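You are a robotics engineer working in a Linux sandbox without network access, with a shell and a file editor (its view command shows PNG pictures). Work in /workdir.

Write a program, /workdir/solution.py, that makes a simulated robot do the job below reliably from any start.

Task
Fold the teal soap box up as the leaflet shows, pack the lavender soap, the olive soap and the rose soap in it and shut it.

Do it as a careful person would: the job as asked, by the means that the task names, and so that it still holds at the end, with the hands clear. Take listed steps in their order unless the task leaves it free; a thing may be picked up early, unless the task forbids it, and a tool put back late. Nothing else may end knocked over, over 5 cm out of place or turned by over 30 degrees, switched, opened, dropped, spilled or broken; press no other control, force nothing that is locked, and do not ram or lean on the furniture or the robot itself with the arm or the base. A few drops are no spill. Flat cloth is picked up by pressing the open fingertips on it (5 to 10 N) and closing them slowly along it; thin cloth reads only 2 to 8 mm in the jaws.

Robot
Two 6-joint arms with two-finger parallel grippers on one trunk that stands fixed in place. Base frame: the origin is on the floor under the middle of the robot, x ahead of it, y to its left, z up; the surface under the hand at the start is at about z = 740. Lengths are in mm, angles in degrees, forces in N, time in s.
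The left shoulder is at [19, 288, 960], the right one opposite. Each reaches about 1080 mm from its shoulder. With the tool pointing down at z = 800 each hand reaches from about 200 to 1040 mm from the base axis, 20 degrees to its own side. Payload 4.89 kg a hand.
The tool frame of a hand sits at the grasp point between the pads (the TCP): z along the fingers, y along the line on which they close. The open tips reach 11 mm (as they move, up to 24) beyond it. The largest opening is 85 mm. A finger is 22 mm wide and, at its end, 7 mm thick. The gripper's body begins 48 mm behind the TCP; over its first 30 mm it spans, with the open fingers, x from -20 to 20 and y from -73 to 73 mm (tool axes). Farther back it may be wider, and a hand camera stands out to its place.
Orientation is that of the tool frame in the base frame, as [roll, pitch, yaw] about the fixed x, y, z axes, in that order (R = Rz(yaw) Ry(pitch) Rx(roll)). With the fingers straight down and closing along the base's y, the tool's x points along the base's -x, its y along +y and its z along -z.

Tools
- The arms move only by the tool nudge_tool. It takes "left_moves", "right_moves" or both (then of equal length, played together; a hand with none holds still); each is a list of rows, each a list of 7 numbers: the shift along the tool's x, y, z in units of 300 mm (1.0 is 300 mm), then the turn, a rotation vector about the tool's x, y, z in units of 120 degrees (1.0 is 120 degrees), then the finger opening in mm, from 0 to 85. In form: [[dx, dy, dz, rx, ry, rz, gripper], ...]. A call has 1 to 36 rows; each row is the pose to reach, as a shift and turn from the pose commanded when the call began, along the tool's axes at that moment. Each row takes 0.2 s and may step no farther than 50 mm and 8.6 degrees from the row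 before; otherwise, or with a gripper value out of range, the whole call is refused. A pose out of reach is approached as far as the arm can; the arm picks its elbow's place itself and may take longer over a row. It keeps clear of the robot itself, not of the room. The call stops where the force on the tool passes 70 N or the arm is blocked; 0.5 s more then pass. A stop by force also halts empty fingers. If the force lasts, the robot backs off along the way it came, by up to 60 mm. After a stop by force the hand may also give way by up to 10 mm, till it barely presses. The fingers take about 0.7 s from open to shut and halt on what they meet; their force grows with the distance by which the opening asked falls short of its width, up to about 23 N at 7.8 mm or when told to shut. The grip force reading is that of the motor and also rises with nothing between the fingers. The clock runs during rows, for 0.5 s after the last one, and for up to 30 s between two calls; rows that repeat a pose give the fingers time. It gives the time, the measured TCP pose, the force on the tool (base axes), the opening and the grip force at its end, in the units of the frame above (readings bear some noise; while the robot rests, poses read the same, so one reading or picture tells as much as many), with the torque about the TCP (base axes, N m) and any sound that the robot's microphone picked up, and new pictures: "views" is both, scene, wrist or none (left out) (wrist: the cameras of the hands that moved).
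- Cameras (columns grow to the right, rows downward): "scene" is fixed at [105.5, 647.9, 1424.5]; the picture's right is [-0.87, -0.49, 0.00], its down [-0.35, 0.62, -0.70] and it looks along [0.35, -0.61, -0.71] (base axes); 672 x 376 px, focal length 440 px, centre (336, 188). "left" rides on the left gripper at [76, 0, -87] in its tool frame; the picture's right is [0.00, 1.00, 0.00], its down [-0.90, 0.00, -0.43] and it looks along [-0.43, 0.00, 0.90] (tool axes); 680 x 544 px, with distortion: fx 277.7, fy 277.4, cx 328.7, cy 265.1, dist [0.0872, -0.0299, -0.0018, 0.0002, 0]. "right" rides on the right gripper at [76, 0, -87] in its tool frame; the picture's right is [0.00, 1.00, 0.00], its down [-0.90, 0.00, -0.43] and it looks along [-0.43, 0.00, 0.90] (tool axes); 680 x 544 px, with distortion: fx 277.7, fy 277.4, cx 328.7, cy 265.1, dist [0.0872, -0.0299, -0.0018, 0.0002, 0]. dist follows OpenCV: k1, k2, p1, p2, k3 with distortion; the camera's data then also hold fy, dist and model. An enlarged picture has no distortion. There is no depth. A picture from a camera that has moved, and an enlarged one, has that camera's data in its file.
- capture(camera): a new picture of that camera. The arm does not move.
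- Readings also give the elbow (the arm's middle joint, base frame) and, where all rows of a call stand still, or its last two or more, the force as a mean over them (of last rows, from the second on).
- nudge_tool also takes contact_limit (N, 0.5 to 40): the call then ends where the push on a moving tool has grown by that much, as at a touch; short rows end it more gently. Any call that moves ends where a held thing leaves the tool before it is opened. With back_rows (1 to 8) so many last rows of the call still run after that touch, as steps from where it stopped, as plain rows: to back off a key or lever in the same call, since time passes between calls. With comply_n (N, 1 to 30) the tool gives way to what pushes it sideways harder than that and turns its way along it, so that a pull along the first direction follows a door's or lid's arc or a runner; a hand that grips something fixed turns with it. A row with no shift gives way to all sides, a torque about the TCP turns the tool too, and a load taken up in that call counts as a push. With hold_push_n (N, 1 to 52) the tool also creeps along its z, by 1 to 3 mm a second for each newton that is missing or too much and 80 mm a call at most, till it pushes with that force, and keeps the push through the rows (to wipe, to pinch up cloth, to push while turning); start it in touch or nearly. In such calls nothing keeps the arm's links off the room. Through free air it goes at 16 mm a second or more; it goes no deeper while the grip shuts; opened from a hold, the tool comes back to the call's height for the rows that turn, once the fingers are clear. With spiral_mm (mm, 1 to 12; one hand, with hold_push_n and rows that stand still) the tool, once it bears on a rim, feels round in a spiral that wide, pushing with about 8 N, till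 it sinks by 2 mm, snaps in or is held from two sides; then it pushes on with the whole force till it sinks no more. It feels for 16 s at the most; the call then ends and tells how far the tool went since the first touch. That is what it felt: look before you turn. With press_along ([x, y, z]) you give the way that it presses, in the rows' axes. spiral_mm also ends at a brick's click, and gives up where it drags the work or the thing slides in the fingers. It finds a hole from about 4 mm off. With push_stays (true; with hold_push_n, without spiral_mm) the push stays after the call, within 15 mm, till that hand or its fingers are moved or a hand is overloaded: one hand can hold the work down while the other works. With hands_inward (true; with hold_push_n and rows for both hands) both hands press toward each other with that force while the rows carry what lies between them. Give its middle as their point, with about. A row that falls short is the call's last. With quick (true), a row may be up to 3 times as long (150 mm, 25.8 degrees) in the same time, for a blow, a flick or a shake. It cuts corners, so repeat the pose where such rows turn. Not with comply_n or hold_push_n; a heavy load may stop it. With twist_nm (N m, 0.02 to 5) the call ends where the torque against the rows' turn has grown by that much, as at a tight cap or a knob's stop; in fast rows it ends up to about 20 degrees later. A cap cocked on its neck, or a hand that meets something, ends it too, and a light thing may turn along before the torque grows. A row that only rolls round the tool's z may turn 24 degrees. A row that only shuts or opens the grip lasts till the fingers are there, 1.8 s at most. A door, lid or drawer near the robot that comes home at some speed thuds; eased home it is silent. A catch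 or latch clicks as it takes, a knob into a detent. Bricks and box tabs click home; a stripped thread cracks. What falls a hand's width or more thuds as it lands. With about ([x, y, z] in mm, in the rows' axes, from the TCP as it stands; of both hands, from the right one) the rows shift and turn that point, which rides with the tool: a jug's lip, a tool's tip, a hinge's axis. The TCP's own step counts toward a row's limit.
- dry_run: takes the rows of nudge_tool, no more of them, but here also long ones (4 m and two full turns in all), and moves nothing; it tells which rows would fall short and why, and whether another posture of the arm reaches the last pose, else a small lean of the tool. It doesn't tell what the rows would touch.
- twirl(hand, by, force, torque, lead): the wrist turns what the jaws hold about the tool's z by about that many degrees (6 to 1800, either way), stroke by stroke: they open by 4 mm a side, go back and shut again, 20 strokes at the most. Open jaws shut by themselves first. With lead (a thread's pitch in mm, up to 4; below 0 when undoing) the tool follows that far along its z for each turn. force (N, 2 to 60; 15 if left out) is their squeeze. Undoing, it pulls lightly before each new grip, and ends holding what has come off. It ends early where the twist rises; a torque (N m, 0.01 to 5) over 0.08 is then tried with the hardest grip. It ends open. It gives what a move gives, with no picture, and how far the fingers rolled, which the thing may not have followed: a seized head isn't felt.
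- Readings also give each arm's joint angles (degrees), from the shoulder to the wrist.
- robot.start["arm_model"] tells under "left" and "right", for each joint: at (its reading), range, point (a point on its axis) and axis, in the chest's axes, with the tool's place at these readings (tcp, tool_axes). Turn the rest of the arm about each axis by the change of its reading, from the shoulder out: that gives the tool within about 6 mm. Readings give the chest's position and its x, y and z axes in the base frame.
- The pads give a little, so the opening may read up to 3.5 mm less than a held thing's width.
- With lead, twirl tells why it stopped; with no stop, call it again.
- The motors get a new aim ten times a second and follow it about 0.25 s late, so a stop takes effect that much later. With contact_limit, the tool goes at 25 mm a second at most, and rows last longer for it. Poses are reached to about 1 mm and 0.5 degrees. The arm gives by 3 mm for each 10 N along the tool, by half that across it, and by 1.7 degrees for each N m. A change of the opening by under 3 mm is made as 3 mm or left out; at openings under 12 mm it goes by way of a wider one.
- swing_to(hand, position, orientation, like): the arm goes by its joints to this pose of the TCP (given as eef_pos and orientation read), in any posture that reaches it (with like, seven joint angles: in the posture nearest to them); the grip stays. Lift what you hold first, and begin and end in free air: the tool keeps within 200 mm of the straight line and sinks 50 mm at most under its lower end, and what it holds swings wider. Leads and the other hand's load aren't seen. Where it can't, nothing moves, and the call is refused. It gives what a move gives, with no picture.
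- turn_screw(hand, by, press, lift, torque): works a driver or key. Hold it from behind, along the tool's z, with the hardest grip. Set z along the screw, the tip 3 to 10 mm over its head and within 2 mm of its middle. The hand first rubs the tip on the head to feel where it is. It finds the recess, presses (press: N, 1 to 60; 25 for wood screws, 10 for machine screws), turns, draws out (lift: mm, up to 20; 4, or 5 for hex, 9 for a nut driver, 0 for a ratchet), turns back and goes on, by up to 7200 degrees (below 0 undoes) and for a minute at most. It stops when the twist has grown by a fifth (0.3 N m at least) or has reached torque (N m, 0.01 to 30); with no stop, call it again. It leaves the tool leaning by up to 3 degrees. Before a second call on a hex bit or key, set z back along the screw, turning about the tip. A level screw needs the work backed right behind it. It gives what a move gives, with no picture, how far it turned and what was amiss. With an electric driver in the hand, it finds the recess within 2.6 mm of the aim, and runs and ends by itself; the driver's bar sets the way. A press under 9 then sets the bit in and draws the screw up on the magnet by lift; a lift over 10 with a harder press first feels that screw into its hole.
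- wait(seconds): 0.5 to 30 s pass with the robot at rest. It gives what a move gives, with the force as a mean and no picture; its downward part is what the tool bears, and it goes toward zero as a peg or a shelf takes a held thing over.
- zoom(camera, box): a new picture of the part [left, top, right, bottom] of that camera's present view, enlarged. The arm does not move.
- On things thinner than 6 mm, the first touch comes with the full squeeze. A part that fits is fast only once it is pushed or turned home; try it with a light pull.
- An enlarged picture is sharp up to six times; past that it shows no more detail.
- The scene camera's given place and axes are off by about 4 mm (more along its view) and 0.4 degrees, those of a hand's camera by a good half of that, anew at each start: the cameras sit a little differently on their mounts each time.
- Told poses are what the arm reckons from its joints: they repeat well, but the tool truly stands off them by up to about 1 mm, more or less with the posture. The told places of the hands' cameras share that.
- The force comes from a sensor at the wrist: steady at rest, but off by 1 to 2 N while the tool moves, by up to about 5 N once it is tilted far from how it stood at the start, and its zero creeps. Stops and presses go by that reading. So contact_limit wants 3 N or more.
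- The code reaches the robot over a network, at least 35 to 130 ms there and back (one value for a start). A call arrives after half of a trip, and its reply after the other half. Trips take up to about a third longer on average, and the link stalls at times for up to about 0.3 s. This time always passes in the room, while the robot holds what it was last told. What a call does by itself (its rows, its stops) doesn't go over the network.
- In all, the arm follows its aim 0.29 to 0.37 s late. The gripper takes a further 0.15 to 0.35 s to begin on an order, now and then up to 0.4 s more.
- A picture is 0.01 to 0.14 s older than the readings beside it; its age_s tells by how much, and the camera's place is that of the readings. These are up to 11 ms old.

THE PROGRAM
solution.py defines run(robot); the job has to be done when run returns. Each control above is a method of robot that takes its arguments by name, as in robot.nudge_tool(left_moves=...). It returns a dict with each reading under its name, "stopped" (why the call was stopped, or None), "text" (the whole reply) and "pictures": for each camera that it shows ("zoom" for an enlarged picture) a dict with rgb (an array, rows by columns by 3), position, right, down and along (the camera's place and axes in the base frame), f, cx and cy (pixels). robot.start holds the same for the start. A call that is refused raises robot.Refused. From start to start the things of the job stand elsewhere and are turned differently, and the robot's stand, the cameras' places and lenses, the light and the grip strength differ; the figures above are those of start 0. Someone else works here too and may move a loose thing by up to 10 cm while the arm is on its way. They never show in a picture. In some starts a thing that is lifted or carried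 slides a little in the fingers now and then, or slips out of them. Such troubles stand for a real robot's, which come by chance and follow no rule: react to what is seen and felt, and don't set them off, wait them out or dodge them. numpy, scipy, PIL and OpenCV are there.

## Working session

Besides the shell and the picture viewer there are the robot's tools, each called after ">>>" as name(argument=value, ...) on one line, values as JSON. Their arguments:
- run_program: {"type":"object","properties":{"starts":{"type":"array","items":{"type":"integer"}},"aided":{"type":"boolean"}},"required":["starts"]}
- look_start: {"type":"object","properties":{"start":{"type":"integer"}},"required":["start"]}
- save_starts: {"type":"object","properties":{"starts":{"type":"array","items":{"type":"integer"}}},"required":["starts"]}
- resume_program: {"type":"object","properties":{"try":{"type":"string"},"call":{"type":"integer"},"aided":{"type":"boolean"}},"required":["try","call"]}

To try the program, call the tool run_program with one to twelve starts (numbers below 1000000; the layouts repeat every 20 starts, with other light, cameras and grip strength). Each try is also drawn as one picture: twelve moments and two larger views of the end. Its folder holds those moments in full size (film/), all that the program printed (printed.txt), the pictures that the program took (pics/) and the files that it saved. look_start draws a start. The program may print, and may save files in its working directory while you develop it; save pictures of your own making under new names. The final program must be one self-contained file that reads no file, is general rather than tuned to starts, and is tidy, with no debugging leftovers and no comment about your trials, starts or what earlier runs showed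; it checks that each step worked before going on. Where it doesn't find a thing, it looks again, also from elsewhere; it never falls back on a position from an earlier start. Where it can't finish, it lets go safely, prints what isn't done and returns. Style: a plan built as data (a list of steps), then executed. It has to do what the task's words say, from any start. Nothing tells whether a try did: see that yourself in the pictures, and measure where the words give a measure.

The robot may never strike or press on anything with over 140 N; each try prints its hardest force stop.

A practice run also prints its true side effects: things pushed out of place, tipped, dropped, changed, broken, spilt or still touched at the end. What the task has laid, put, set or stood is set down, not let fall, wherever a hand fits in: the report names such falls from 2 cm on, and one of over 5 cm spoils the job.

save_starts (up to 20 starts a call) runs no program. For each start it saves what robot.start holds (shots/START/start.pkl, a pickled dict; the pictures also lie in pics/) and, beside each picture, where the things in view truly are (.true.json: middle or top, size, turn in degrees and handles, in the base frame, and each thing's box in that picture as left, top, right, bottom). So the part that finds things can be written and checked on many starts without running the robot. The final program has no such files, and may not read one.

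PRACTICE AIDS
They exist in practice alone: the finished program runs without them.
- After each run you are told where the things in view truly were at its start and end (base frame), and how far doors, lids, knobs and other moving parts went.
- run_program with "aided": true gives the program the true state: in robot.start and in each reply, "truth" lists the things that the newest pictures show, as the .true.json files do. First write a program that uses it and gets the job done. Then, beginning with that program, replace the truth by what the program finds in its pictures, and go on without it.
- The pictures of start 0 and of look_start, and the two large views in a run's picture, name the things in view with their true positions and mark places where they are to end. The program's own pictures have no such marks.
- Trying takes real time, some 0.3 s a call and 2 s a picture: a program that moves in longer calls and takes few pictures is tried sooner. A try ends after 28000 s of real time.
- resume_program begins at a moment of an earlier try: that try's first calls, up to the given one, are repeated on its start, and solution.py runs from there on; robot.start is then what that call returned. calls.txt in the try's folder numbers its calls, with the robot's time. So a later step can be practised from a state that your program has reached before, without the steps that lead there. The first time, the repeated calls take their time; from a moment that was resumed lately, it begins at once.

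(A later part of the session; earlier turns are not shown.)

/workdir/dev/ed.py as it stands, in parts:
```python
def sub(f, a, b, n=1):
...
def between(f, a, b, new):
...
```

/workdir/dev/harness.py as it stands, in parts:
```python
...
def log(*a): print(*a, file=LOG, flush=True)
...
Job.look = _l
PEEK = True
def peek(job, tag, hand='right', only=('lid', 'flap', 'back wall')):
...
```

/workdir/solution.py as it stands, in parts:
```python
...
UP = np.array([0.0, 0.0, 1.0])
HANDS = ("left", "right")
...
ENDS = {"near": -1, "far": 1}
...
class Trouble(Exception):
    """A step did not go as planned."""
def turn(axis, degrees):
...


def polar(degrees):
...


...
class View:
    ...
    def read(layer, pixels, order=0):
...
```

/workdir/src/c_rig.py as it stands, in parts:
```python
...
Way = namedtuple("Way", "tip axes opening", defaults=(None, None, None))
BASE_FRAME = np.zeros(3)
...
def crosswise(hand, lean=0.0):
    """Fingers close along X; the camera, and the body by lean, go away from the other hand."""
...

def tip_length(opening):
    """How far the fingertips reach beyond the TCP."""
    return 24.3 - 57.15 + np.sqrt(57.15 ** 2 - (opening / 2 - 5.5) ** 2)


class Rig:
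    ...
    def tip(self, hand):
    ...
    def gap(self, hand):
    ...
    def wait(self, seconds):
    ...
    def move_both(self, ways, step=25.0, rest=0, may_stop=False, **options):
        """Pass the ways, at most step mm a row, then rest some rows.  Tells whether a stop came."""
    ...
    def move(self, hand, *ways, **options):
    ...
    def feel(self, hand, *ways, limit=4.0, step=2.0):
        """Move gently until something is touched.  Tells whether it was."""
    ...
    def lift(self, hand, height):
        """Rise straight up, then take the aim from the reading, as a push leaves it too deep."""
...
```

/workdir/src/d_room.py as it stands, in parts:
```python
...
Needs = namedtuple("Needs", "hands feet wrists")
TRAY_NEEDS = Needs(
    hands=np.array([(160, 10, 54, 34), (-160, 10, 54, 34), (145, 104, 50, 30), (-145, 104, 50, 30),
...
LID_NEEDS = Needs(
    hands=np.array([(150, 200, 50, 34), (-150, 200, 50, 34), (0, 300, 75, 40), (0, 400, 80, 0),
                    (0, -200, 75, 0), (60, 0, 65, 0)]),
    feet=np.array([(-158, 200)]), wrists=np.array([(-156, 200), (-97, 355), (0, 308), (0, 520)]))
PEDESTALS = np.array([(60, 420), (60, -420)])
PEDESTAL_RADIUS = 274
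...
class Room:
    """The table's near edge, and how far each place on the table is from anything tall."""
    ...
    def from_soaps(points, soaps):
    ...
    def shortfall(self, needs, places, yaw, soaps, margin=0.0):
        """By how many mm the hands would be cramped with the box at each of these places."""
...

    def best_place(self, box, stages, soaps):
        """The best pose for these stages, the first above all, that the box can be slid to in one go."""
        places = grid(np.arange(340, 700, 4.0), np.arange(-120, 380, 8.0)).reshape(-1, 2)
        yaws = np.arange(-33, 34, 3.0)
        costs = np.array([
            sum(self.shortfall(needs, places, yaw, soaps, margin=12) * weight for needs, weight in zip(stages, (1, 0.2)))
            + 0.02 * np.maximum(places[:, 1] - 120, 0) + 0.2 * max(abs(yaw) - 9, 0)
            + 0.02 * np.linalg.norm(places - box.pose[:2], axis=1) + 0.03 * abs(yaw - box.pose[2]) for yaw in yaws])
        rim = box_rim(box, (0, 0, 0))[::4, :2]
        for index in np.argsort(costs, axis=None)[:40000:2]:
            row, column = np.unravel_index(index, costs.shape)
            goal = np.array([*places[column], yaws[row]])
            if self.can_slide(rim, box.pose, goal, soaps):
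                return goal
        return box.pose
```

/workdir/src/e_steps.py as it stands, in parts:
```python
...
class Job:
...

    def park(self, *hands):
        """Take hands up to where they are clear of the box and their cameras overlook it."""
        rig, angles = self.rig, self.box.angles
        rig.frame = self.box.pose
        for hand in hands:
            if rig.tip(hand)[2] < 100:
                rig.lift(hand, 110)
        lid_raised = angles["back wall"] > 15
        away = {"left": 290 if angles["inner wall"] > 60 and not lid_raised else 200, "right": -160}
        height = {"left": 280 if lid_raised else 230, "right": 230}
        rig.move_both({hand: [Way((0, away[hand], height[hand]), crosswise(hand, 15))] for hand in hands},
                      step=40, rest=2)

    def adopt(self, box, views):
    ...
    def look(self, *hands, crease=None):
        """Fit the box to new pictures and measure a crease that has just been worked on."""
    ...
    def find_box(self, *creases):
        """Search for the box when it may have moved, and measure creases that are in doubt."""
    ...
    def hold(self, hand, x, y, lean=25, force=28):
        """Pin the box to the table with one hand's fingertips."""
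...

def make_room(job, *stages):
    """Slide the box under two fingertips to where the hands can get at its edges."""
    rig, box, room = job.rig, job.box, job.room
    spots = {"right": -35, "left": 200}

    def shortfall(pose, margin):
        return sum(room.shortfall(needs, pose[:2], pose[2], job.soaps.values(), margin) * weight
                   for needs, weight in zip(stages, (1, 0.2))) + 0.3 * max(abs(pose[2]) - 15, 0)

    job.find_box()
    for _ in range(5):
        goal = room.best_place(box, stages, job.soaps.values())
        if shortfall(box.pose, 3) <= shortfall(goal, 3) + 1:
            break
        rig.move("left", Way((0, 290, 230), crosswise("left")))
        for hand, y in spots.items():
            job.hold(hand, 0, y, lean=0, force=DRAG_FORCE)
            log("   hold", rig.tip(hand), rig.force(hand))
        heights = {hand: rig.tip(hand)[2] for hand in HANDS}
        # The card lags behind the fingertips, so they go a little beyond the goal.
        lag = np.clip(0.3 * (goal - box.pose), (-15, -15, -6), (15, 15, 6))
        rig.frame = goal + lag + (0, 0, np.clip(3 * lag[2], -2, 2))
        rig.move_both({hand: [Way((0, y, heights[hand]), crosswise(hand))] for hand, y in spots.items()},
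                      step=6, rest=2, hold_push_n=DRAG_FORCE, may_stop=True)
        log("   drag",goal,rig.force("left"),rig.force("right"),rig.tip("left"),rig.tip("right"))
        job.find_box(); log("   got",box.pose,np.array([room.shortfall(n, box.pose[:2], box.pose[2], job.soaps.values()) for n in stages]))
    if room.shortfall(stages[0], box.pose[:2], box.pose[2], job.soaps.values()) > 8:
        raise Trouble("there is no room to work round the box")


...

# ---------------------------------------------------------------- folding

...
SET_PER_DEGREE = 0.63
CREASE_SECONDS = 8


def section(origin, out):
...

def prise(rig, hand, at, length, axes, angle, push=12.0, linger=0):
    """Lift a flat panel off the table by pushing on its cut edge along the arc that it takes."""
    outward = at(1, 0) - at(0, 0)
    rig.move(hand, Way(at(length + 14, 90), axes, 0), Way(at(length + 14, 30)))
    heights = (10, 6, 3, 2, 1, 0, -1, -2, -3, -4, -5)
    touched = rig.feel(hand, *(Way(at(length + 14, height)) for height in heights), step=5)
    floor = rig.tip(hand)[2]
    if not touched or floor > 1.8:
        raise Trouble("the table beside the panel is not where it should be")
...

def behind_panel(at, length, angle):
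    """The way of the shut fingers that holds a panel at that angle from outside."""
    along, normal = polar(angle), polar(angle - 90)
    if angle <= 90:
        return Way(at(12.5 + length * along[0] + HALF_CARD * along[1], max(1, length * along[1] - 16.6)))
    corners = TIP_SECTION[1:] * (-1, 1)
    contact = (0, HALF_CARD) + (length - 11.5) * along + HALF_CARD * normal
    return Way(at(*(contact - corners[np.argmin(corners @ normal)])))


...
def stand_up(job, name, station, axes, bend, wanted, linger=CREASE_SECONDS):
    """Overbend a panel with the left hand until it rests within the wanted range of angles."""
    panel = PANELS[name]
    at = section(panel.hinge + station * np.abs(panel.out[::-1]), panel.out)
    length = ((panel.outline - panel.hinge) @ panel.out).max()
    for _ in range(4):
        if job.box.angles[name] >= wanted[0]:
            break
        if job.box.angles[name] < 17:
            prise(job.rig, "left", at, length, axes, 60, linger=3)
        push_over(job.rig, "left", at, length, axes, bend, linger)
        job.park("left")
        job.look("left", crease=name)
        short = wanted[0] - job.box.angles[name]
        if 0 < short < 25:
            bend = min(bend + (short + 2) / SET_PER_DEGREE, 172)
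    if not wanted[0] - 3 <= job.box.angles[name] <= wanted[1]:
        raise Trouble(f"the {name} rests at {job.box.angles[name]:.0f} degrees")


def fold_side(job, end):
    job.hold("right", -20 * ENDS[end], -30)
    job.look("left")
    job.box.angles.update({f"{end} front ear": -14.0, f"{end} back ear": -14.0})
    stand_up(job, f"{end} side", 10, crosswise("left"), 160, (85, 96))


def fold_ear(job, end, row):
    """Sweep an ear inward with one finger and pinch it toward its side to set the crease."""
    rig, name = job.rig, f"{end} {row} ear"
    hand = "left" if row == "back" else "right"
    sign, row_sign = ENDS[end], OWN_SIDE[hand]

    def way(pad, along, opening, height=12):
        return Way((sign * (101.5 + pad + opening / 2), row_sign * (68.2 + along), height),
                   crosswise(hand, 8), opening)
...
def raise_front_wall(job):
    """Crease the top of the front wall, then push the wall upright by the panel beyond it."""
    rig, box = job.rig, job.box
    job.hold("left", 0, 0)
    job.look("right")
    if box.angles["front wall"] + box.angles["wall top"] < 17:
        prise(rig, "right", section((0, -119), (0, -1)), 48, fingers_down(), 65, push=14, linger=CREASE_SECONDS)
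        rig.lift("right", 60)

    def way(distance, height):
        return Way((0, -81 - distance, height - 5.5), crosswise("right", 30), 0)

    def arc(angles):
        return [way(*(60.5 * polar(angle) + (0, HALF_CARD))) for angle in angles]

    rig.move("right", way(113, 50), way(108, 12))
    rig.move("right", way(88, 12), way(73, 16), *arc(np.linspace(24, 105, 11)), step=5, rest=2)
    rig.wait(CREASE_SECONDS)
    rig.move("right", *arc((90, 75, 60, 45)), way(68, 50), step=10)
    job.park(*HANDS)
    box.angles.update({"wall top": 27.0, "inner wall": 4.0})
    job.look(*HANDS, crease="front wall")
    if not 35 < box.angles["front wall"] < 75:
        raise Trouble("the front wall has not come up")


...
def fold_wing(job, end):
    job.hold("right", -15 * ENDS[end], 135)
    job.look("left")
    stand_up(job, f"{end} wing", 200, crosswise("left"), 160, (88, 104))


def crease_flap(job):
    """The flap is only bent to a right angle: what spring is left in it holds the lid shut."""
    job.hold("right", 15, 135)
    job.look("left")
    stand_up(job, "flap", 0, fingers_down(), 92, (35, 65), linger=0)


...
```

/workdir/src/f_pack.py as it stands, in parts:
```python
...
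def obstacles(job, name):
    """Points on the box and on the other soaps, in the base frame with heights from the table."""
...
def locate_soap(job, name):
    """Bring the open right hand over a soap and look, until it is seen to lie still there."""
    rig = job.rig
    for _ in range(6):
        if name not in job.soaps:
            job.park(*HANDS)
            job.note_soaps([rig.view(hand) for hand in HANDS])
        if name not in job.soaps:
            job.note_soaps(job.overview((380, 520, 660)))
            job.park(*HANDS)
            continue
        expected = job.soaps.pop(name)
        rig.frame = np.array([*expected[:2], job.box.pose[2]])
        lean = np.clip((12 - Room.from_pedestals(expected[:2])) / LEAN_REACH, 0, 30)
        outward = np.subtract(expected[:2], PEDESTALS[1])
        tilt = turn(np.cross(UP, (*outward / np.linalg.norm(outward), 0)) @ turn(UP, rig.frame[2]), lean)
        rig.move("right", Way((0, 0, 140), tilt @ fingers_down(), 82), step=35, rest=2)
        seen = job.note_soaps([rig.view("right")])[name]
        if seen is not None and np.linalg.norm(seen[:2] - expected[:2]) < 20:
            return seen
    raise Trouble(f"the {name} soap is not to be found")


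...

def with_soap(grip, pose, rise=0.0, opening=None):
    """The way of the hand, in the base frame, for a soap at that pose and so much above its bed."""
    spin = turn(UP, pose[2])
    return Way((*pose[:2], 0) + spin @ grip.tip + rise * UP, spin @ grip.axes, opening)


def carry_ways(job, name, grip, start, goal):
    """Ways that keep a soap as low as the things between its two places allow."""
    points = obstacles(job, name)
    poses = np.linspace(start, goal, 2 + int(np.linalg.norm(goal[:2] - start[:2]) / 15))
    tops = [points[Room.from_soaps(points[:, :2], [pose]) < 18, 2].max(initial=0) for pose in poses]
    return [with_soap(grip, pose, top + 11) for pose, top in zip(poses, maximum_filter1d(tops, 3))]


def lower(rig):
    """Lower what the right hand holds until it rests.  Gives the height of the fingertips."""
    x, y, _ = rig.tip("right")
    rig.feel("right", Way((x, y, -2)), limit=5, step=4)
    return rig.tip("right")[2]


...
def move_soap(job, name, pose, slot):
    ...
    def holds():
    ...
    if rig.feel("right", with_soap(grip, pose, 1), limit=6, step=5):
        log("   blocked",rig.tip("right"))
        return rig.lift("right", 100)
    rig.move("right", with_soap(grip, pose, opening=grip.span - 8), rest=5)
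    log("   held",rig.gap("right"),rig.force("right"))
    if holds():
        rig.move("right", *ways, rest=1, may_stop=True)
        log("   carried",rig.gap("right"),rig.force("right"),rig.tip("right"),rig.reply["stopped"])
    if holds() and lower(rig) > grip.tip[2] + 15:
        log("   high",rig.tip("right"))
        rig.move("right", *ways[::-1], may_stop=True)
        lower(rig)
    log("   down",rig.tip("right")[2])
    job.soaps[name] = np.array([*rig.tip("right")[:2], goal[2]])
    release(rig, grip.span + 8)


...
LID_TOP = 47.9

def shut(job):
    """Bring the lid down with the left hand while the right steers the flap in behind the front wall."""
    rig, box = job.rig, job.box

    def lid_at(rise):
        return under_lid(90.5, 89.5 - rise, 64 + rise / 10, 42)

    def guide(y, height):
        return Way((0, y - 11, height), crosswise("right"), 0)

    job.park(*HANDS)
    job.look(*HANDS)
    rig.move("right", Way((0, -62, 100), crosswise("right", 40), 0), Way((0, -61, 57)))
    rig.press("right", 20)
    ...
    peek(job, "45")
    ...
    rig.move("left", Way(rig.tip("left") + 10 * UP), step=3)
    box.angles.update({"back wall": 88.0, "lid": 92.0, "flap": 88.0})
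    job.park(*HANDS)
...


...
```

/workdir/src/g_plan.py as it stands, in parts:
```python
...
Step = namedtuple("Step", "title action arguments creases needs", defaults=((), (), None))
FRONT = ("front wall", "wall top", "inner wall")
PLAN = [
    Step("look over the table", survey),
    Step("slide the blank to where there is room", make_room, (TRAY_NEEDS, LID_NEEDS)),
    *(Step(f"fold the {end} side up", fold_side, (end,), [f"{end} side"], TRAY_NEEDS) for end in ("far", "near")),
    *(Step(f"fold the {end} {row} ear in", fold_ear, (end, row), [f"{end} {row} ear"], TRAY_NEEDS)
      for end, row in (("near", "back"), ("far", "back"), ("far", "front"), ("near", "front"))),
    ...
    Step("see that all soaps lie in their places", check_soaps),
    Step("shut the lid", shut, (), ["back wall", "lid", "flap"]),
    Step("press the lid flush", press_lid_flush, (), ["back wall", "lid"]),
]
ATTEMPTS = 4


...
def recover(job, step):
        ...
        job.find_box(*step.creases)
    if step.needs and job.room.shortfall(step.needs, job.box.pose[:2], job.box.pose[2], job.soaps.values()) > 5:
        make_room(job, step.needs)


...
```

```bash
cd /workdir && cp -r src src_035
cat > /tmp/ed1.py <<'E'
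exec(open('/workdir/dev/ed.py').read())
# ---- rig: a way in the frame of a thing
sub('c_rig.py','''def tip_length(opening):''','''def at_pose(way, pose, rise=0.0, opening=None):
    """A way that is given in the frame of a thing, in the base frame with the thing at that pose."""
    spin = turn(UP, pose[2])
    return Way((*pose[:2], rise) + spin @ way.tip, spin @ way.axes, opening)


def tip_length(opening):''')
# ---- room
sub('d_room.py','''TRAY_NEEDS = Needs(''','''SIDE_NEEDS = {end: Needs(hands=np.array([(160 * sign, 10, 54, 34)]), feet=np.array([(171 * sign, 10)]),
                         wrists=np.array([(169 * sign, 10)])) for end, sign in ENDS.items()}
TRAY_NEEDS = Needs(''')
sub('d_room.py','''PEDESTALS = ''','''SHUT_NEEDS = Needs(hands=np.array([(0, 300, 75, 0), (0, 400, 80, 0), (0, -200, 75, 0)]),
                   feet=np.array([(-100, 0)]), wrists=np.array([(0, 400), (0, 520), (0, -260)]))
PEDESTALS = ''')
sub('d_room.py','''    def best_place(self, box, stages, soaps):''','''    def best_place(self, box, stages, soaps, yaws):''')
sub('d_room.py','''        yaws = np.arange(-33, 34, 3.0)
''','')
sub('d_room.py','''0.2 * max(abs(yaw) - 9, 0)''','''0.2 * max(abs(yaw) - 6, 0)''')
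# ---- steps
sub('e_steps.py','''    def park(self, *hands):
        """Take hands up to where they are clear of the box and their cameras overlook it."""
        rig, angles = self.rig, self.box.angles
        rig.frame = self.box.pose
        for hand in hands:
            if rig.tip(hand)[2] < 100:
                rig.lift(hand, 110)
        lid_raised = angles["back wall"] > 15
        away = {"left": 290 if angles["inner wall"] > 60 and not lid_raised else 200, "right": -160}
        height = {"left": 280 if lid_raised else 230, "right": 230}
        rig.move_both({hand: [Way((0, away[hand], height[hand]), crosswise(hand, 15))] for hand in hands},
                      step=40, rest=2)
''','''    def lookout(self, hand):
        """Where a hand is clear of the box and its camera overlooks it."""
        angles = self.box.angles
        if hand == "right":
            y, z = -160, 230
        elif angles["back wall"] > 15:
            y, z = 200, 280
        else:
            y, z = 290 if angles["inner wall"] > 60 else 200, 230
        return Way((0, y, z), crosswise(hand, 15))

    def park(self, *hands):
        self.rig.frame = self.box.pose
        for hand in hands:
            if self.rig.tip(hand)[2] < 100:
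                self.rig.lift(hand, 110)
        self.rig.move_both({hand: [self.lookout(hand)] for hand in hands}, step=40, rest=2)

    def cramped(self, needs, pose=None, margin=0.0):
        x, y, yaw = self.box.pose if pose is None else pose
        return self.room.shortfall(needs, np.array([x, y]), yaw, self.soaps.values(), margin)

    def standing_sides(self):
        return [end for end in ("far", "near") if self.box.angles[f"{end} side"] >= 82]
''')
between('e_steps.py','def make_room(','# ---------------------------------------------------------------- folding','''def slide_by_side(job, end, goal):
    """Pinch a standing side and steer the box by it, with the other hand keeping its distance."""
    rig, start = job.rig, job.box.pose
    handle = Way((101.5 * ENDS[end], -10, 27), crosswise("right"))
    rig.frame = BASE_FRAME
    rig.move("right", at_pose(handle, start, 80, 22), at_pose(handle, start, 35))
    if rig.feel("right", at_pose(handle, start), limit=6, step=5):
        return
    rig.move("right", Way(opening=0), rest=4)
    poses = np.linspace(start, goal, 12)
    rig.move_both({"right": [at_pose(handle, pose, 0.5) for pose in poses],
                   "left": [at_pose(job.lookout("left"), pose) for pose in poses]}, step=10, rest=2)
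    log("   slid", goal, rig.gap("right"), rig.force("right"))
    rig.move("right", Way(opening=22), rest=3)


def slide_under_finger(job, goal):
    rig = job.rig
    job.hold("right", 0, 45, lean=0, force=10)
    height = rig.tip("right")[2]
    rig.frame = goal
    rig.move("right", Way((0, 45, height)), step=4, rest=2, hold_push_n=10, may_stop=True)


def make_room(job, *stages):
    """Slide the box to where the hands can get at it in these stages of the work."""
    box, handles = job.box, job.standing_sides()

    def awkward(pose):
        return (sum(job.cramped(needs, pose, 6) * weight for needs, weight in zip(stages, (1, 0.2)))
                + 0.3 * max(abs(pose[2]) - 9, 0) * bool(handles))

    job.find_box()
    for _ in range(4):
        yaws = np.arange(-33, 34, 3.0) if handles else box.pose[2:]
        goal = job.room.best_place(box, stages, job.soaps.values(), yaws)
        if awkward(box.pose) <= awkward(goal) + 1:
            break
        if handles:
            slide_by_side(job, handles[0], goal)
        else:
            slide_under_finger(job, goal)
        box.pose = goal
        job.find_box()
        log("   got", box.pose, np.array([job.cramped(n) for n in stages]))
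    if job.cramped(stages[0]) > 15:
        raise Trouble("there is no room to work round the box")


''')
between('e_steps.py','def prise(','def behind_panel(','''def bear_on_edge(rig, hand, at, length, axes, push):
    """Find the table beside a flat panel and push on its cut edge, with the fingertips just clear
    of the table.  Gives the table's height and the distance aimed at; None if the panel gives way."""
    outward = at(1, 0) - at(0, 0)
    rig.move(hand, Way(at(length + 14, 90), axes, 0), Way(at(length + 14, 30)))
    heights = (10, 6, 3, 2, 1, 0, -1, -2, -3, -4, -5)
    touched = rig.feel(hand, *(Way(at(length + 14, height)) for height in heights), step=5)
    floor = rig.tip(hand)[2]
    if not touched or floor > 1.8:
        raise Trouble("the table beside the panel is not where it should be")
    aim, height = length + 4, floor + 0.7
    rig.move(hand, Way(at(length + 14, floor + 1.5)), Way(at(aim, height)), step=1.5, rest=2)
    for _ in range(7):
        force = rig.force(hand)
        if force @ outward > push - 1.5:
            return floor, aim
        aim -= np.clip((push - force @ outward) / 2.6, 0.6, 2.5)
        height += np.clip((1.5 - force[2]) / 3.3, -0.5, 0.5)
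        rig.move(hand, Way(at(aim, height)), step=1.5, rest=2)
    return None


def prise(rig, hand, at, length, axes, angle, linger, push=12.0):
    """Lift a flat panel off the table by pushing on its cut edge along the arc that it takes."""
    outward = at(1, 0) - at(0, 0)

    def arc(angle, overlap):
        cos, sin = polar(angle)
        return Way(at(edge - length + (length - overlap) * cos, floor + (length - overlap) * sin))

    for extra in (0, 2, 4):
        bearing = bear_on_edge(rig, hand, at, length, axes, push + extra)
        if bearing is None:
            return
        (floor, aim), edge = bearing, (rig.tip(hand) - at(0, 0)) @ outward
        log("   edge %.1f floor %.1f z %.1f aim %.1f"%(edge-length,floor,rig.tip(hand)[2],aim-length),rig.force(hand))
        rig.move(hand, *(arc(a, edge - aim) for a in np.arange(2.5, angle + 1, 2.5)), rest=2)
        lifted = rig.force(hand) @ outward > 3.5
        log("   arc",rig.force(hand))
        if lifted:
            rig.wait(linger)
        rig.move(hand, *map(arc, np.linspace(angle, 10, 8), np.linspace(edge - aim, -8, 8)),
                 Way(at(length + 22, 8)), step=8)
        if lifted:
            return
    raise Trouble("the fingertips slip off the panel's edge")


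''')
sub('e_steps.py','''        if job.box.angles[name] < 17:
            prise(job.rig, "left", at, length, axes, 60, linger=3)''','''        if job.box.angles[name] < wanted[0] - 25:
            prise(job.rig, "left", at, length, axes, 60, linger=3)''')
between('e_steps.py','def fold_side(','def fold_ear(','''def fold_side(job, count):
    """See to it that so many sides stand; the one with more room round it goes first."""
    standing = job.standing_sides()
    if len(standing) >= count:
        return
    end = min((end for end in ("far", "near") if end not in standing), key=lambda end: job.cramped(SIDE_NEEDS[end]))
    log("   ", end, job.box.pose, [round(float(job.cramped(n))) for n in SIDE_NEEDS.values()], job.room.edge)
    if job.cramped(SIDE_NEEDS[end]) > 3:
        make_room(job, SIDE_NEEDS[end])
    job.hold("right", -20 * ENDS[end], -30, force=FIRM)
    job.look("left")
    job.box.angles.update({f"{end} front ear": -14.0, f"{end} back ear": -14.0})
    stand_up(job, f"{end} side", 10, crosswise("left"), 160, (85, 110))


''')
sub('e_steps.py','CREASE_SECONDS = 8\n','CREASE_SECONDS = 8\nFIRM = 42\n')
sub('e_steps.py','''    job.hold("left", 0, 0)
''','''    job.hold("left", 0, 0, force=FIRM)
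''')
sub('e_steps.py','''65, push=14, linger=CREASE_SECONDS)''','''65, CREASE_SECONDS, push=14)''')
sub('e_steps.py','''job.hold("right", -15 * ENDS[end], 135)''','''job.hold("right", -15 * ENDS[end], 135, force=FIRM)''')
sub('e_steps.py','''(88, 104))''','''(88, 115))''')
sub('e_steps.py','''job.hold("right", 15, 135)''','''job.hold("right", 15, 135, force=FIRM)''')
sub('e_steps.py','''(35, 65), linger=0)''','''(35, 75), linger=0)''')
# ---- pack
between('f_pack.py','def with_soap(','def lower(','''def carry_ways(job, name, grip, start, goal):
    """Ways that keep a soap low, yet clear of what is ahead even if it sags in the fingers."""
    points = obstacles(job, name)
    poses = np.linspace(start, goal, 2 + int(np.linalg.norm(goal[:2] - start[:2]) / 15))
    tops = [points[Room.from_soaps(points[:, :2], [pose]) < 20, 2].max(initial=-4) for pose in poses]
    rises = np.maximum.accumulate(maximum_filter1d(tops, 5)) + 22
    return [at_pose(grip, pose, rise) for pose, rise in zip(poses, rises)]


''')
sub('f_pack.py','with_soap(','at_pose(',0)
sub('f_pack.py','''    if holds() and lower(rig) > grip.tip[2] + 15:
        log("   high",rig.tip("right"))
        rig.move("right", *ways[::-1], may_stop=True)
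        lower(rig)''','''    if holds() and lower(rig) > grip.tip[2] + 20:
        log("   high",rig.tip("right"))
        rig.lift("right", 75)
        rig.move("right", at_pose(grip, pose, 73), may_stop=True)
        lower(rig)''')
sub('f_pack.py','''def shut(job):''','''def lower_lid(job):''')
sub('f_pack.py','''    job.park(*HANDS)
    job.look(*HANDS)
    rig.move("right", Way((0, -62, 100)''','''    rig.move("right", Way((0, -62, 100)''')
between('f_pack.py','''    box.angles.update({"back wall": 88.0''',None,'''    box.angles.update({"back wall": 89.0, "lid": 91.0, "flap": 89.0})
    job.park(*HANDS)
    job.look(*HANDS)


def shut(job):
    """Shut the lid, press its front level with the walls and see that it stays there."""
    rig, box = job.rig, job.box

    def ajar():
        return 180 - box.angles["back wall"] - box.angles["lid"]

    job.park(*HANDS)
    job.look(*HANDS)
    if ajar() > 14:
        lower_lid(job)
    rig.move("right", Way((0, -44, 120), crosswise("right"), 0), Way((0, -44, 85)))
    blocked = rig.feel("right", Way((0, -44, 58)), Way((0, -44, LID_TOP - 1.5)), limit=12)
    peek(job, "pressed")
    job.park("right")
    rig.wait(15)
    job.look(*HANDS, crease="lid")
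    if blocked or ajar() > 5:
        raise Trouble("the lid does not stay shut")
''')
# ---- plan
between('g_plan.py','''    Step("slide the blank to where''','''    *(Step(f"fold the {end} {row} ear''','''    Step("fold one side up", fold_side, (1,), SIDES),
    Step("slide the blank by that side to where there is room", make_room, (TRAY_NEEDS, LID_NEEDS)),
    Step("fold the other side up", fold_side, (2,), SIDES, TRAY_NEEDS),
''')
sub('g_plan.py','FRONT = (','SIDES = ("near side", "far side")\nFRONT = (')
between('g_plan.py','''    Step("shut the lid"''',''']
ATTEMPTS''','''    Step("shut the lid", shut, (), ["back wall", "lid", "flap"], SHUT_NEEDS),
''')
sub('g_plan.py','''job.room.shortfall(step.needs, job.box.pose[:2], job.box.pose[2], job.soaps.values()) > 5''','''job.cramped(step.needs) > 5''')
E
python3 /tmp/ed1.py && sed -i 's/^PEEK = True/PEEK = True/' dev/harness.py && dev/mk.sh src/*.py dev/harness.py dev/all.py && python3 -m pyflakes solution.py 2>/dev/null | head; grep -n "peek(" src/f_pack.py
```

```text
183:    peek(job, "45")
187:    peek(job, "27")
189:    peek(job, "tuck")
191:    peek(job, "19")
193:    peek(job, "11")
195:    peek(job, "off")
197:    peek(job, "0")
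217:    peek(job, "pressed")
```

>>> run_program(starts=[0,21,22,24,26,28,30,31,33,35], aided=true)

```text
start 0: the program ran to its end; ended at 871 s after 346 calls; force stops 0; side effects: wr gift box is still touched; picture: runs/036_start0/film.png
truly, at the start (base frame, mm): teal soap box middle [487.0, 75.0, 741.0], turned 23.0 degrees; lavender soap middle [477.0, -227.0, 749.0], turned 165.0 degrees; teal soap box inside top [486.0, 77.0, 743.0], turned 23.0 degrees; olive soap middle [619.0, -219.0, 749.0], turned 57.0 degrees; rose soap middle [568.0, -321.0, 749.0], turned 32.0 degrees; teal soap box right side middle [601.0, 123.0, 741.0], turned to 0.0 degrees (shut 90.0, open 0.0); teal soap box right back ear middle [565.0, 209.0, 741.0], turned to 0.0 degrees (shut 90.0, open 0.0); teal soap box back wall middle [450.0, 162.0, 741.0], turned to -0.0 degrees (shut 90.0, open 0.0); teal soap box right front ear middle [638.0, 34.0, 741.0], turned to -0.0 degrees (shut 90.0, open 0.0); teal soap box front wall middle [523.0, -12.0, 741.0], turned to -0.0 degrees (shut 90.0, open 0.0); box leaflet middle [796.0, 81.0, 873.0], turned -85.0 degrees; teal soap box wall top middle [533.0, -36.0, 741.0], turned to -0.0 degrees (shut 90.0, open 0.0); teal soap box right lid wing middle [520.0, 291.0, 741.0], turned to 0.0 degrees (shut 90.0, open 0.0); teal soap box lid middle [416.0, 244.0, 741.0], turned to 0.0 degrees (shut 90.0, open 0.0); teal soap box inner wall middle [543.0, -59.0, 741.0], turned to 0.0 degrees (shut 90.0, open 0.0); teal soap box left side middle [372.0, 27.0, 741.0], turned to 0.0 degrees (shut 90.0, open 0.0)
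truly, at the end (base frame, mm): teal soap box middle [483.0, 88.0, 741.0], turned 3.0 degrees; teal soap box inside top [483.0, 90.0, 743.0], turned 3.0 degrees; teal soap box front wall middle [488.0, -6.0, 742.0], turned to 0.0 degrees (shut 90.0, open 0.0); teal soap box wall top middle [489.0, -32.0, 742.0], turned to -0.0 degrees (shut 90.0, open 0.0); teal soap box right side middle [586.0, 93.0, 764.0], turned to 86.7 degrees (shut 90.0, open 0.0); teal soap box right front ear middle [597.0, -3.0, 764.0], turned to -12.7 degrees (shut 90.0, open 0.0); teal soap box inner wall middle [490.0, -57.0, 742.0], turned to -0.0 degrees (shut 90.0, open 0.0); teal soap box back wall middle [479.0, 182.0, 741.0], turned to 0.0 degrees (shut 90.0, open 0.0); teal soap box left side middle [359.0, 82.0, 741.0], turned to 0.0 degrees (shut 90.0, open 0.0); teal soap box left front ear middle [364.0, -14.0, 742.0], turned to 0.1 degrees (shut 90.0, open 0.0); teal soap box right back ear middle [587.0, 186.0, 764.0], turned to -12.7 degrees (shut 90.0, open 0.0); teal soap box left back ear middle [355.0, 176.0, 742.0], turned to 0.2 degrees (shut 90.0, open 0.0); teal soap box lid middle [475.0, 271.0, 741.0], turned to -0.0 degrees (shut 90.0, open 0.0); teal soap box right lid wing middle [589.0, 279.0, 742.0], turned to 0.0 degrees (shut 90.0, open 0.0); teal soap box lid flap middle [471.0, 356.0, 741.0], turned to 0.0 degrees (shut 90.0, open 0.0); teal soap box left lid wing middle [361.0, 269.0, 742.0], turned to 0.0 degrees (shut 90.0, open 0.0)
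truly, parts that move: teal soap box right side turns from 90 (shut) to 0 (open) degrees: 0 at the start, 0 to 146.5 on the way, 86.7 at the end; teal soap box right back ear turns from 90 (shut) to 0 (open) degrees: 0 at the start, -27.9 to 0 on the way, -12.7 at the end; teal soap box back wall turns from 90 (shut) to 0 (open) degrees: -0 at the start, -0 to -0 on the way, 0 at the end; teal soap box right front ear turns from 90 (shut) to 0 (open) degrees: -0 at the start, -27.9 to -0 on the way, -12.7 at the end; teal soap box front wall turns from 90 (shut) to 0 (open) degrees: -0 at the start, -0 to -0 on the way, 0 at the end; teal soap box wall top turns from 90 (shut) to 0 (open) degrees: -0 at the start, -0 to -0 on the way, -0 at the end; teal soap box right lid wing turns from 90 (shut) to 0 (open) degrees: 0 at the start, 0 to 0 on the way, 0 at the end; teal soap box lid turns from 90 (shut) to 0 (open) degrees: 0 at the start, 0 to 0 on the way, -0 at the end
fold the other side up: the near side rests at 3 degrees
fold the other side up: the near side rests at 43 degrees
fold the other side up: the near side rests at 43 degrees
fold the other side up: the near side rests at 3 degrees

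start 21: the program ran to its end; ended at 568 s after 231 calls; force stops 0; side effects: none; picture: runs/036_start21/film.png
truly, at the start (base frame, mm): teal soap box middle [602.0, 140.0, 741.0], turned -2.0 degrees; lavender soap middle [445.0, -235.0, 749.0], turned -113.0 degrees; teal soap box inside top [602.0, 141.0, 743.0], turned -2.0 degrees; olive soap middle [505.0, -77.0, 749.0], turned 75.0 degrees; rose soap middle [629.0, -114.0, 749.0], turned 95.0 degrees; teal soap box back wall middle [605.0, 234.0, 741.0], turned to -0.0 degrees (shut 90.0, open 0.0); teal soap box lid middle [609.0, 323.0, 741.0], turned to -0.0 degrees (shut 90.0, open 0.0); teal soap box left back ear middle [481.0, 238.0, 741.0], turned to 0.0 degrees (shut 90.0, open 0.0); teal soap box left lid wing middle [495.0, 330.0, 741.0], turned to 0.0 degrees (shut 90.0, open 0.0); teal soap box right back ear middle [729.0, 229.0, 741.0], turned to 0.0 degrees (shut 90.0, open 0.0); teal soap box left side middle [478.0, 144.0, 741.0], turned to 0.0 degrees (shut 90.0, open 0.0); teal soap box right lid wing middle [723.0, 321.0, 741.0], turned to 0.0 degrees (shut 90.0, open 0.0); teal soap box lid flap middle [612.0, 407.0, 741.0], turned to 0.0 degrees (shut 90.0, open 0.0); teal soap box right side middle [726.0, 135.0, 741.0], turned to 0.0 degrees (shut 90.0, open 0.0); teal soap box front wall middle [599.0, 45.0, 741.0], turned to -0.0 degrees (shut 90.0, open 0.0); teal soap box wall top middle [598.0, 19.0, 741.0], turned to -0.0 degrees (shut 90.0, open 0.0)
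truly, at the end (base frame, mm): teal soap box middle [595.0, 164.0, 742.0], turned -2.0 degrees; lavender soap middle [445.0, -235.0, 749.0], turned -113.0 degrees; teal soap box inside top [595.0, 165.0, 743.0], turned -2.0 degrees; olive soap middle [505.0, -77.0, 749.0], turned 75.0 degrees; rose soap middle [629.0, -114.0, 749.0], turned 95.0 degrees; teal soap box inner wall middle [591.0, 18.0, 742.0], turned to 0.0 degrees (shut 90.0, open 0.0); teal soap box lid middle [601.0, 347.0, 742.0], turned to -0.0 degrees (shut 90.0, open 0.0); teal soap box wall top middle [592.0, 44.0, 742.0], turned to -0.0 degrees (shut 90.0, open 0.0); teal soap box right front ear middle [669.0, 95.0, 767.0], turned to 92.7 degrees (shut 90.0, open 0.0); teal soap box left front ear middle [519.0, 98.0, 766.0], turned to 91.4 degrees (shut 90.0, open 0.0); teal soap box lid flap middle [603.0, 431.0, 741.0], turned to 0.0 degrees (shut 90.0, open 0.0); teal soap box front wall middle [592.0, 69.0, 742.0], turned to 0.0 degrees (shut 90.0, open 0.0); teal soap box back wall middle [598.0, 258.0, 742.0], turned to -0.0 degrees (shut 90.0, open 0.0); teal soap box left lid wing middle [487.0, 353.0, 742.0], turned to 0.0 degrees (shut 90.0, open 0.0); teal soap box left back ear middle [520.0, 234.0, 766.0], turned to 91.2 degrees (shut 90.0, open 0.0); teal soap box right back ear middle [676.0, 229.0, 766.0], turned to 91.7 degrees (shut 90.0, open 0.0)
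truly, parts that move: teal soap box back wall turns from 90 (shut) to 0 (open) degrees: -0 at the start, -0.1 to -0 on the way, -0 at the end; teal soap box lid turns from 90 (shut) to 0 (open) degrees: -0 at the start, -0 to 0.1 on the way, -0 at the end; teal soap box left back ear turns from 90 (shut) to 0 (open) degrees: 0 at the start, -34.4 to 154.1 on the way, 91.2 at the end; teal soap box left lid wing turns from 90 (shut) to 0 (open) degrees: 0 at the start, 0 to 0 on the way, 0 at the end; teal soap box right back ear turns from 90 (shut) to 0 (open) degrees: 0 at the start, -25.2 to 155.4 on the way, 91.7 at the end; teal soap box left side turns from 90 (shut) to 0 (open) degrees: 0 at the start, 0 to 148.1 on the way, 86.2 at the end; teal soap box right lid wing turns from 90 (shut) to 0 (open) degrees: 0 at the start, 0 to 0 on the way, 0 at the end; teal soap box lid flap turns from 90 (shut) to 0 (open) degrees: 0 at the start, 0 to 0 on the way, 0 at the end
raise the front wall: the front wall has not come up
raise the front wall: the front wall has not come up
raise the front wall: the front wall has not come up
raise the front wall: the front wall has not come up

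start 22: the program ran to its end; ended at 2567 s after 1047 calls; force stops 0; side effects: wr gift box lid is still touched; picture: runs/036_start22/film.png
truly, at the start (base frame, mm): teal soap box middle [582.0, 191.0, 741.0], turned -32.0 degrees; lavender soap middle [459.0, -95.0, 749.0], turned 18.0 degrees; teal soap box inside top [583.0, 192.0, 743.0], turned -32.0 degrees; olive soap middle [609.0, -99.0, 749.0], turned 163.0 degrees; rose soap middle [745.0, -104.0, 749.0], turned 99.0 degrees; teal soap box back wall middle [632.0, 271.0, 741.0], turned to -0.0 degrees (shut 90.0, open 0.0); teal soap box right side middle [687.0, 125.0, 741.0], turned to 0.0 degrees (shut 90.0, open 0.0); teal soap box right back ear middle [737.0, 204.0, 741.0], turned to 0.0 degrees (shut 90.0, open 0.0); teal soap box front wall middle [532.0, 111.0, 741.0], turned to -0.0 degrees (shut 90.0, open 0.0); teal soap box lid middle [680.0, 346.0, 741.0], turned to -0.0 degrees (shut 90.0, open 0.0); teal soap box left side middle [477.0, 257.0, 741.0], turned to 0.0 degrees (shut 90.0, open 0.0); teal soap box left back ear middle [527.0, 336.0, 741.0], turned to 0.0 degrees (shut 90.0, open 0.0); teal soap box wall top middle [518.0, 89.0, 741.0], turned to -0.0 degrees (shut 90.0, open 0.0); teal soap box right lid wing middle [778.0, 288.0, 741.0], turned to 0.0 degrees (shut 90.0, open 0.0); teal soap box right front ear middle [636.0, 43.0, 741.0], turned to -0.0 degrees (shut 90.0, open 0.0); teal soap box inner wall middle [505.0, 68.0, 741.0], turned to 0.0 degrees (shut 90.0, open 0.0)
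truly, at the end (base frame, mm): teal soap box middle [601.0, 182.0, 742.0], turned -9.0 degrees; lavender soap middle [459.0, -95.0, 749.0], turned 18.0 degrees; teal soap box back wall middle [616.0, 276.0, 741.0], turned to -0.1 degrees (shut 90.0, open 0.0); teal soap box lid middle [629.0, 364.0, 741.0], turned to 0.1 degrees (shut 90.0, open 0.0); teal soap box right back ear middle [687.0, 238.0, 764.0], turned to 91.3 degrees (shut 90.0, open 0.0); teal soap box right lid wing middle [725.0, 352.0, 758.0], turned to 90.3 degrees (shut 90.0, open 0.0); teal soap box left back ear middle [536.0, 261.0, 764.0], turned to 89.8 degrees (shut 90.0, open 0.0); teal soap box left lid wing middle [534.0, 381.0, 758.0], turned to 92.0 degrees (shut 90.0, open 0.0); teal soap box lid flap middle [642.0, 447.0, 741.0], turned to -0.0 degrees (shut 90.0, open 0.0); teal soap box right side middle [702.0, 167.0, 764.0], turned to 89.0 degrees (shut 90.0, open 0.0); teal soap box left side middle [501.0, 198.0, 764.0], turned to 89.8 degrees (shut 90.0, open 0.0); teal soap box inner wall middle [592.0, 118.0, 765.0], turned to 91.9 degrees (shut 90.0, open 0.0); teal soap box wall top middle [591.0, 115.0, 787.0], turned to 87.2 degrees (shut 90.0, open 0.0); teal soap box right front ear middle [663.0, 104.0, 765.0], turned to 89.6 degrees (shut 90.0, open 0.0); teal soap box left front ear middle [519.0, 126.0, 764.0], turned to 89.6 degrees (shut 90.0, open 0.0); box leaflet middle [944.0, 181.0, 873.0], turned -93.0 degrees
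truly, parts that move: teal soap box back wall turns from 90 (shut) to 0 (open) degrees: -0 at the start, -0.1 to 0.2 on the way, -0.1 at the end; teal soap box right side turns from 90 (shut) to 0 (open) degrees: 0 at the start, 0 to 145.7 on the way, 89 at the end; teal soap box right back ear turns from 90 (shut) to 0 (open) degrees: 0 at the start, -26.9 to 155.4 on the way, 91.3 at the end; teal soap box front wall turns from 90 (shut) to 0 (open) degrees: -0 at the start, -0 to 90.7 on the way, 89.3 at the end; teal soap box lid turns from 90 (shut) to 0 (open) degrees: -0 at the start, -0 to 0.1 on the way, 0.1 at the end; teal soap box left side turns from 90 (shut) to 0 (open) degrees: 0 at the start, 0 to 148.4 on the way, 89.8 at the end; teal soap box left back ear turns from 90 (shut) to 0 (open) degrees: 0 at the start, -36 to 153.1 on the way, 89.8 at the end; teal soap box wall top turns from 90 (shut) to 0 (open) degrees: -0 at the start, -0 to 97.6 on the way, 87.2 at the end
fold one side up: the far side rests at 43 degrees
raise the front wall: the front wall has not come up
raise the front wall: the front wall has not come up
raise the front wall: the front wall has not come up
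fold the far wing up: the far wing rests at 5 degrees
fold the far wing up: the far wing rests at 5 degrees
fold the far wing up: the far wing rests at 6 degrees
fold the near wing up: the near wing rests at 3 degrees
crease the flap: the flap rests at 1 degrees
crease the flap: the flap rests at 2 degrees
crease the flap: the flap rests at 1 degrees
crease the flap: the flap rests at 1 degrees

start 24: the program ran to its end; ended at 944 s after 381 calls; force stops 0; side effects: wr gift box is still touched; picture: runs/036_start24/film.png
truly, at the start (base frame, mm): teal soap box middle [401.0, 91.0, 741.0], turned 24.0 degrees; lavender soap middle [444.0, -246.0, 749.0], turned -110.0 degrees; teal soap box inside top [400.0, 93.0, 743.0], turned 24.0 degrees; olive soap middle [400.0, -138.0, 749.0], turned -155.0 degrees; rose soap middle [550.0, -152.0, 749.0], turned 164.0 degrees; teal soap box right side middle [514.0, 142.0, 741.0], turned to 0.0 degrees (shut 90.0, open 0.0); teal soap box right front ear middle [554.0, 54.0, 741.0], turned to -0.0 degrees (shut 90.0, open 0.0); teal soap box right back ear middle [475.0, 228.0, 741.0], turned to 0.0 degrees (shut 90.0, open 0.0); box leaflet middle [779.0, 130.0, 873.0], turned -110.0 degrees; teal soap box front wall middle [440.0, 5.0, 741.0], turned to -0.0 degrees (shut 90.0, open 0.0); teal soap box wall top middle [451.0, -18.0, 741.0], turned to -0.0 degrees (shut 90.0, open 0.0); teal soap box back wall middle [362.0, 177.0, 741.0], turned to -0.0 degrees (shut 90.0, open 0.0); teal soap box inner wall middle [461.0, -41.0, 741.0], turned to -0.0 degrees (shut 90.0, open 0.0); teal soap box right lid wing middle [428.0, 308.0, 741.0], turned to 0.0 degrees (shut 90.0, open 0.0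); teal soap box lid middle [325.0, 258.0, 741.0], turned to -0.0 degrees (shut 90.0, open 0.0); teal soap box left side middle [288.0, 40.0, 741.0], turned to 0.0 degrees (shut 90.0, open 0.0)
truly, at the end (base frame, mm): teal soap box middle [430.0, 115.0, 741.0], turned -18.0 degrees; teal soap box inside top [431.0, 117.0, 743.0], turned -18.0 degrees; olive soap middle [400.0, -138.0, 749.0], turned -155.0 degrees; rose soap middle [550.0, -152.0, 749.0], turned 164.0 degrees; teal soap box front wall middle [401.0, 25.0, 742.0], turned to 0.0 degrees (shut 90.0, open 0.0); teal soap box wall top middle [393.0, 1.0, 742.0], turned to -0.0 degrees (shut 90.0, open 0.0); teal soap box right side middle [528.0, 83.0, 764.0], turned to 86.7 degrees (shut 90.0, open 0.0); teal soap box right front ear middle [504.0, -10.0, 764.0], turned to -12.7 degrees (shut 90.0, open 0.0); teal soap box inner wall middle [385.0, -24.0, 742.0], turned to -0.0 degrees (shut 90.0, open 0.0); teal soap box back wall middle [459.0, 205.0, 741.0], turned to 0.0 degrees (shut 90.0, open 0.0); teal soap box left side middle [312.0, 153.0, 741.0], turned to 0.0 degrees (shut 90.0, open 0.0); teal soap box left front ear middle [282.0, 61.0, 742.0], turned to 0.1 degrees (shut 90.0, open 0.0); teal soap box right back ear middle [562.0, 170.0, 764.0], turned to -12.8 degrees (shut 90.0, open 0.0); teal soap box left back ear middle [341.0, 242.0, 742.0], turned to 0.2 degrees (shut 90.0, open 0.0); teal soap box lid middle [486.0, 289.0, 741.0], turned to -0.0 degrees (shut 90.0, open 0.0); teal soap box right lid wing middle [596.0, 257.0, 742.0], turned to 0.0 degrees (shut 90.0, open 0.0)
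truly, parts that move: teal soap box right side turns from 90 (shut) to 0 (open) degrees: 0 at the start, 0 to 146.5 on the way, 86.7 at the end; teal soap box right front ear turns from 90 (shut) to 0 (open) degrees: -0 at the start, -27.9 to 0.2 on the way, -12.7 at the end; teal soap box right back ear turns from 90 (shut) to 0 (open) degrees: 0 at the start, -27.9 to 0.5 on the way, -12.8 at the end; teal soap box front wall turns from 90 (shut) to 0 (open) degrees: -0 at the start, -0 to 0.1 on the way, 0 at the end; teal soap box wall top turns from 90 (shut) to 0 (open) degrees: -0 at the start, -0 to -0 on the way, -0 at the end; teal soap box back wall turns from 90 (shut) to 0 (open) degrees: -0 at the start, -0.1 to -0 on the way, 0 at the end; teal soap box inner wall turns from 90 (shut) to 0 (open) degrees: -0 at the start, -0 to -0 on the way, -0 at the end; teal soap box right lid wing turns from 90 (shut) to 0 (open) degrees: 0 at the start, 0 to 0 on the way, 0 at the end
fold the other side up: the near side rests at 43 degrees
fold the other side up: the near side rests at 43 degrees
fold the other side up: the near side rests at 43 degrees
fold the other side up: the near side rests at 43 degrees

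start 26: the program ran to its end; ended at 775 s after 313 calls; force stops 0; side effects: wr gift box is still touched; picture: runs/036_start26/film.png
truly, at the start (base frame, mm): teal soap box middle [522.0, 85.0, 741.0], turned -18.0 degrees; lavender soap middle [437.0, -147.0, 749.0], turned 102.0 degrees; teal soap box inside top [522.0, 87.0, 743.0], turned -18.0 degrees; olive soap middle [412.0, -274.0, 749.0], turned -109.0 degrees; rose soap middle [636.0, -92.0, 749.0], turned 17.0 degrees; teal soap box back wall middle [550.0, 175.0, 741.0], turned to -0.0 degrees (shut 90.0, open 0.0); teal soap box lid middle [578.0, 260.0, 741.0], turned to -0.0 degrees (shut 90.0, open 0.0); teal soap box left back ear middle [432.0, 212.0, 741.0], turned to 0.0 degrees (shut 90.0, open 0.0); teal soap box left lid wing middle [470.0, 297.0, 741.0], turned to 0.0 degrees (shut 90.0, open 0.0); teal soap box left side middle [403.0, 123.0, 741.0], turned to 0.0 degrees (shut 90.0, open 0.0); teal soap box right back ear middle [668.0, 136.0, 741.0], turned to 0.0 degrees (shut 90.0, open 0.0); teal soap box right lid wing middle [687.0, 228.0, 741.0], turned to 0.0 degrees (shut 90.0, open 0.0); teal soap box right side middle [640.0, 47.0, 741.0], turned to 0.0 degrees (shut 90.0, open 0.0); teal soap box lid flap middle [603.0, 340.0, 741.0], turned to 0.0 degrees (shut 90.0, open 0.0); teal soap box front wall middle [493.0, -5.0, 741.0], turned to -0.0 degrees (shut 90.0, open 0.0); box leaflet middle [828.0, 243.0, 873.0], turned -103.0 degrees
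truly, at the end (base frame, mm): teal soap box middle [527.0, 87.0, 741.0], turned -18.0 degrees; teal soap box inside top [528.0, 89.0, 743.0], turned -18.0 degrees; olive soap middle [412.0, -274.0, 749.0], turned -109.0 degrees; rose soap middle [636.0, -92.0, 749.0], turned 17.0 degrees; teal soap box front wall middle [499.0, -3.0, 742.0], turned to 0.0 degrees (shut 90.0, open 0.0); teal soap box wall top middle [491.0, -28.0, 742.0], turned to -0.0 degrees (shut 90.0, open 0.0); teal soap box inner wall middle [483.0, -52.0, 742.0], turned to -0.0 degrees (shut 90.0, open 0.0); teal soap box right side middle [646.0, 49.0, 742.0], turned to 0.0 degrees (shut 90.0, open 0.0); teal soap box right front ear middle [616.0, -43.0, 742.0], turned to 0.0 degrees (shut 90.0, open 0.0); teal soap box back wall middle [556.0, 177.0, 741.0], turned to 0.0 degrees (shut 90.0, open 0.0); teal soap box left side middle [409.0, 125.0, 741.0], turned to 0.0 degrees (shut 90.0, open 0.0); teal soap box left front ear middle [380.0, 32.0, 742.0], turned to 0.1 degrees (shut 90.0, open 0.0); teal soap box right back ear middle [674.0, 139.0, 742.0], turned to 0.0 degrees (shut 90.0, open 0.0); teal soap box left back ear middle [438.0, 214.0, 742.0], turned to 0.1 degrees (shut 90.0, open 0.0); teal soap box lid middle [583.0, 262.0, 741.0], turned to -0.0 degrees (shut 90.0, open 0.0); teal soap box right lid wing middle [692.0, 230.0, 742.0], turned to 0.0 degrees (shut 90.0, open 0.0)
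truly, parts that move: teal soap box back wall turns from 90 (shut) to 0 (open) degrees: -0 at the start, -0 to -0 on the way, 0 at the end; teal soap box lid turns from 90 (shut) to 0 (open) degrees: -0 at the start, -0 to -0 on the way, -0 at the end; teal soap box left back ear turns from 90 (shut) to 0 (open) degrees: 0 at the start, 0 to 0.1 on the way, 0.1 at the end; teal soap box left lid wing turns from 90 (shut) to 0 (open) degrees: 0 at the start, 0 to 0 on the way, 0 at the end; teal soap box left side turns from 90 (shut) to 0 (open) degrees: 0 at the start, 0 to 0 on the way, 0 at the end; teal soap box right back ear turns from 90 (shut) to 0 (open) degrees: 0 at the start, 0 to 0 on the way, 0 at the end; teal soap box right lid wing turns from 90 (shut) to 0 (open) degrees: 0 at the start, 0 to 0 on the way, 0 at the end; teal soap box right side turns from 90 (shut) to 0 (open) degrees: 0 at the start, 0 to 0 on the way, 0 at the end
fold one side up: the near side rests at 45 degrees
fold one side up: the near side rests at 45 degrees
fold one side up: the near side rests at 2 degrees
fold one side up: the near side rests at 45 degrees

start 28: the program ran to its end; ended at 752 s after 313 calls; force stops 0; side effects: wr gift box is still touched; picture: runs/036_start28/film.png
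truly, at the start (base frame, mm): teal soap box middle [512.0, 172.0, 741.0], turned 28.0 degrees; lavender soap middle [558.0, -86.0, 749.0], turned 15.0 degrees; teal soap box inside top [511.0, 173.0, 743.0], turned 28.0 degrees; olive soap middle [424.0, -76.0, 749.0], turned -166.0 degrees; rose soap middle [559.0, -295.0, 749.0], turned 110.0 degrees; teal soap box right back ear middle [578.0, 313.0, 741.0], turned to 0.0 degrees (shut 90.0, open 0.0); teal soap box right side middle [622.0, 230.0, 741.0], turned to 0.0 degrees (shut 90.0, open 0.0); teal soap box back wall middle [468.0, 255.0, 741.0], turned to -0.0 degrees (shut 90.0, open 0.0); teal soap box right lid wing middle [526.0, 390.0, 741.0], turned to 0.0 degrees (shut 90.0, open 0.0); teal soap box lid middle [427.0, 334.0, 741.0], turned to -0.0 degrees (shut 90.0, open 0.0); teal soap box right front ear middle [667.0, 144.0, 741.0], turned to -0.0 degrees (shut 90.0, open 0.0); teal soap box front wall middle [556.0, 89.0, 741.0], turned to -0.0 degrees (shut 90.0, open 0.0); teal soap box wall top middle [568.0, 66.0, 741.0], turned to -0.0 degrees (shut 90.0, open 0.0); teal soap box left back ear middle [359.0, 197.0, 741.0], turned to 0.0 degrees (shut 90.0, open 0.0); teal soap box lid flap middle [387.0, 409.0, 741.0], turned to 0.0 degrees (shut 90.0, open 0.0); teal soap box left side middle [402.0, 114.0, 741.0], turned to 0.0 degrees (shut 90.0, open 0.0)
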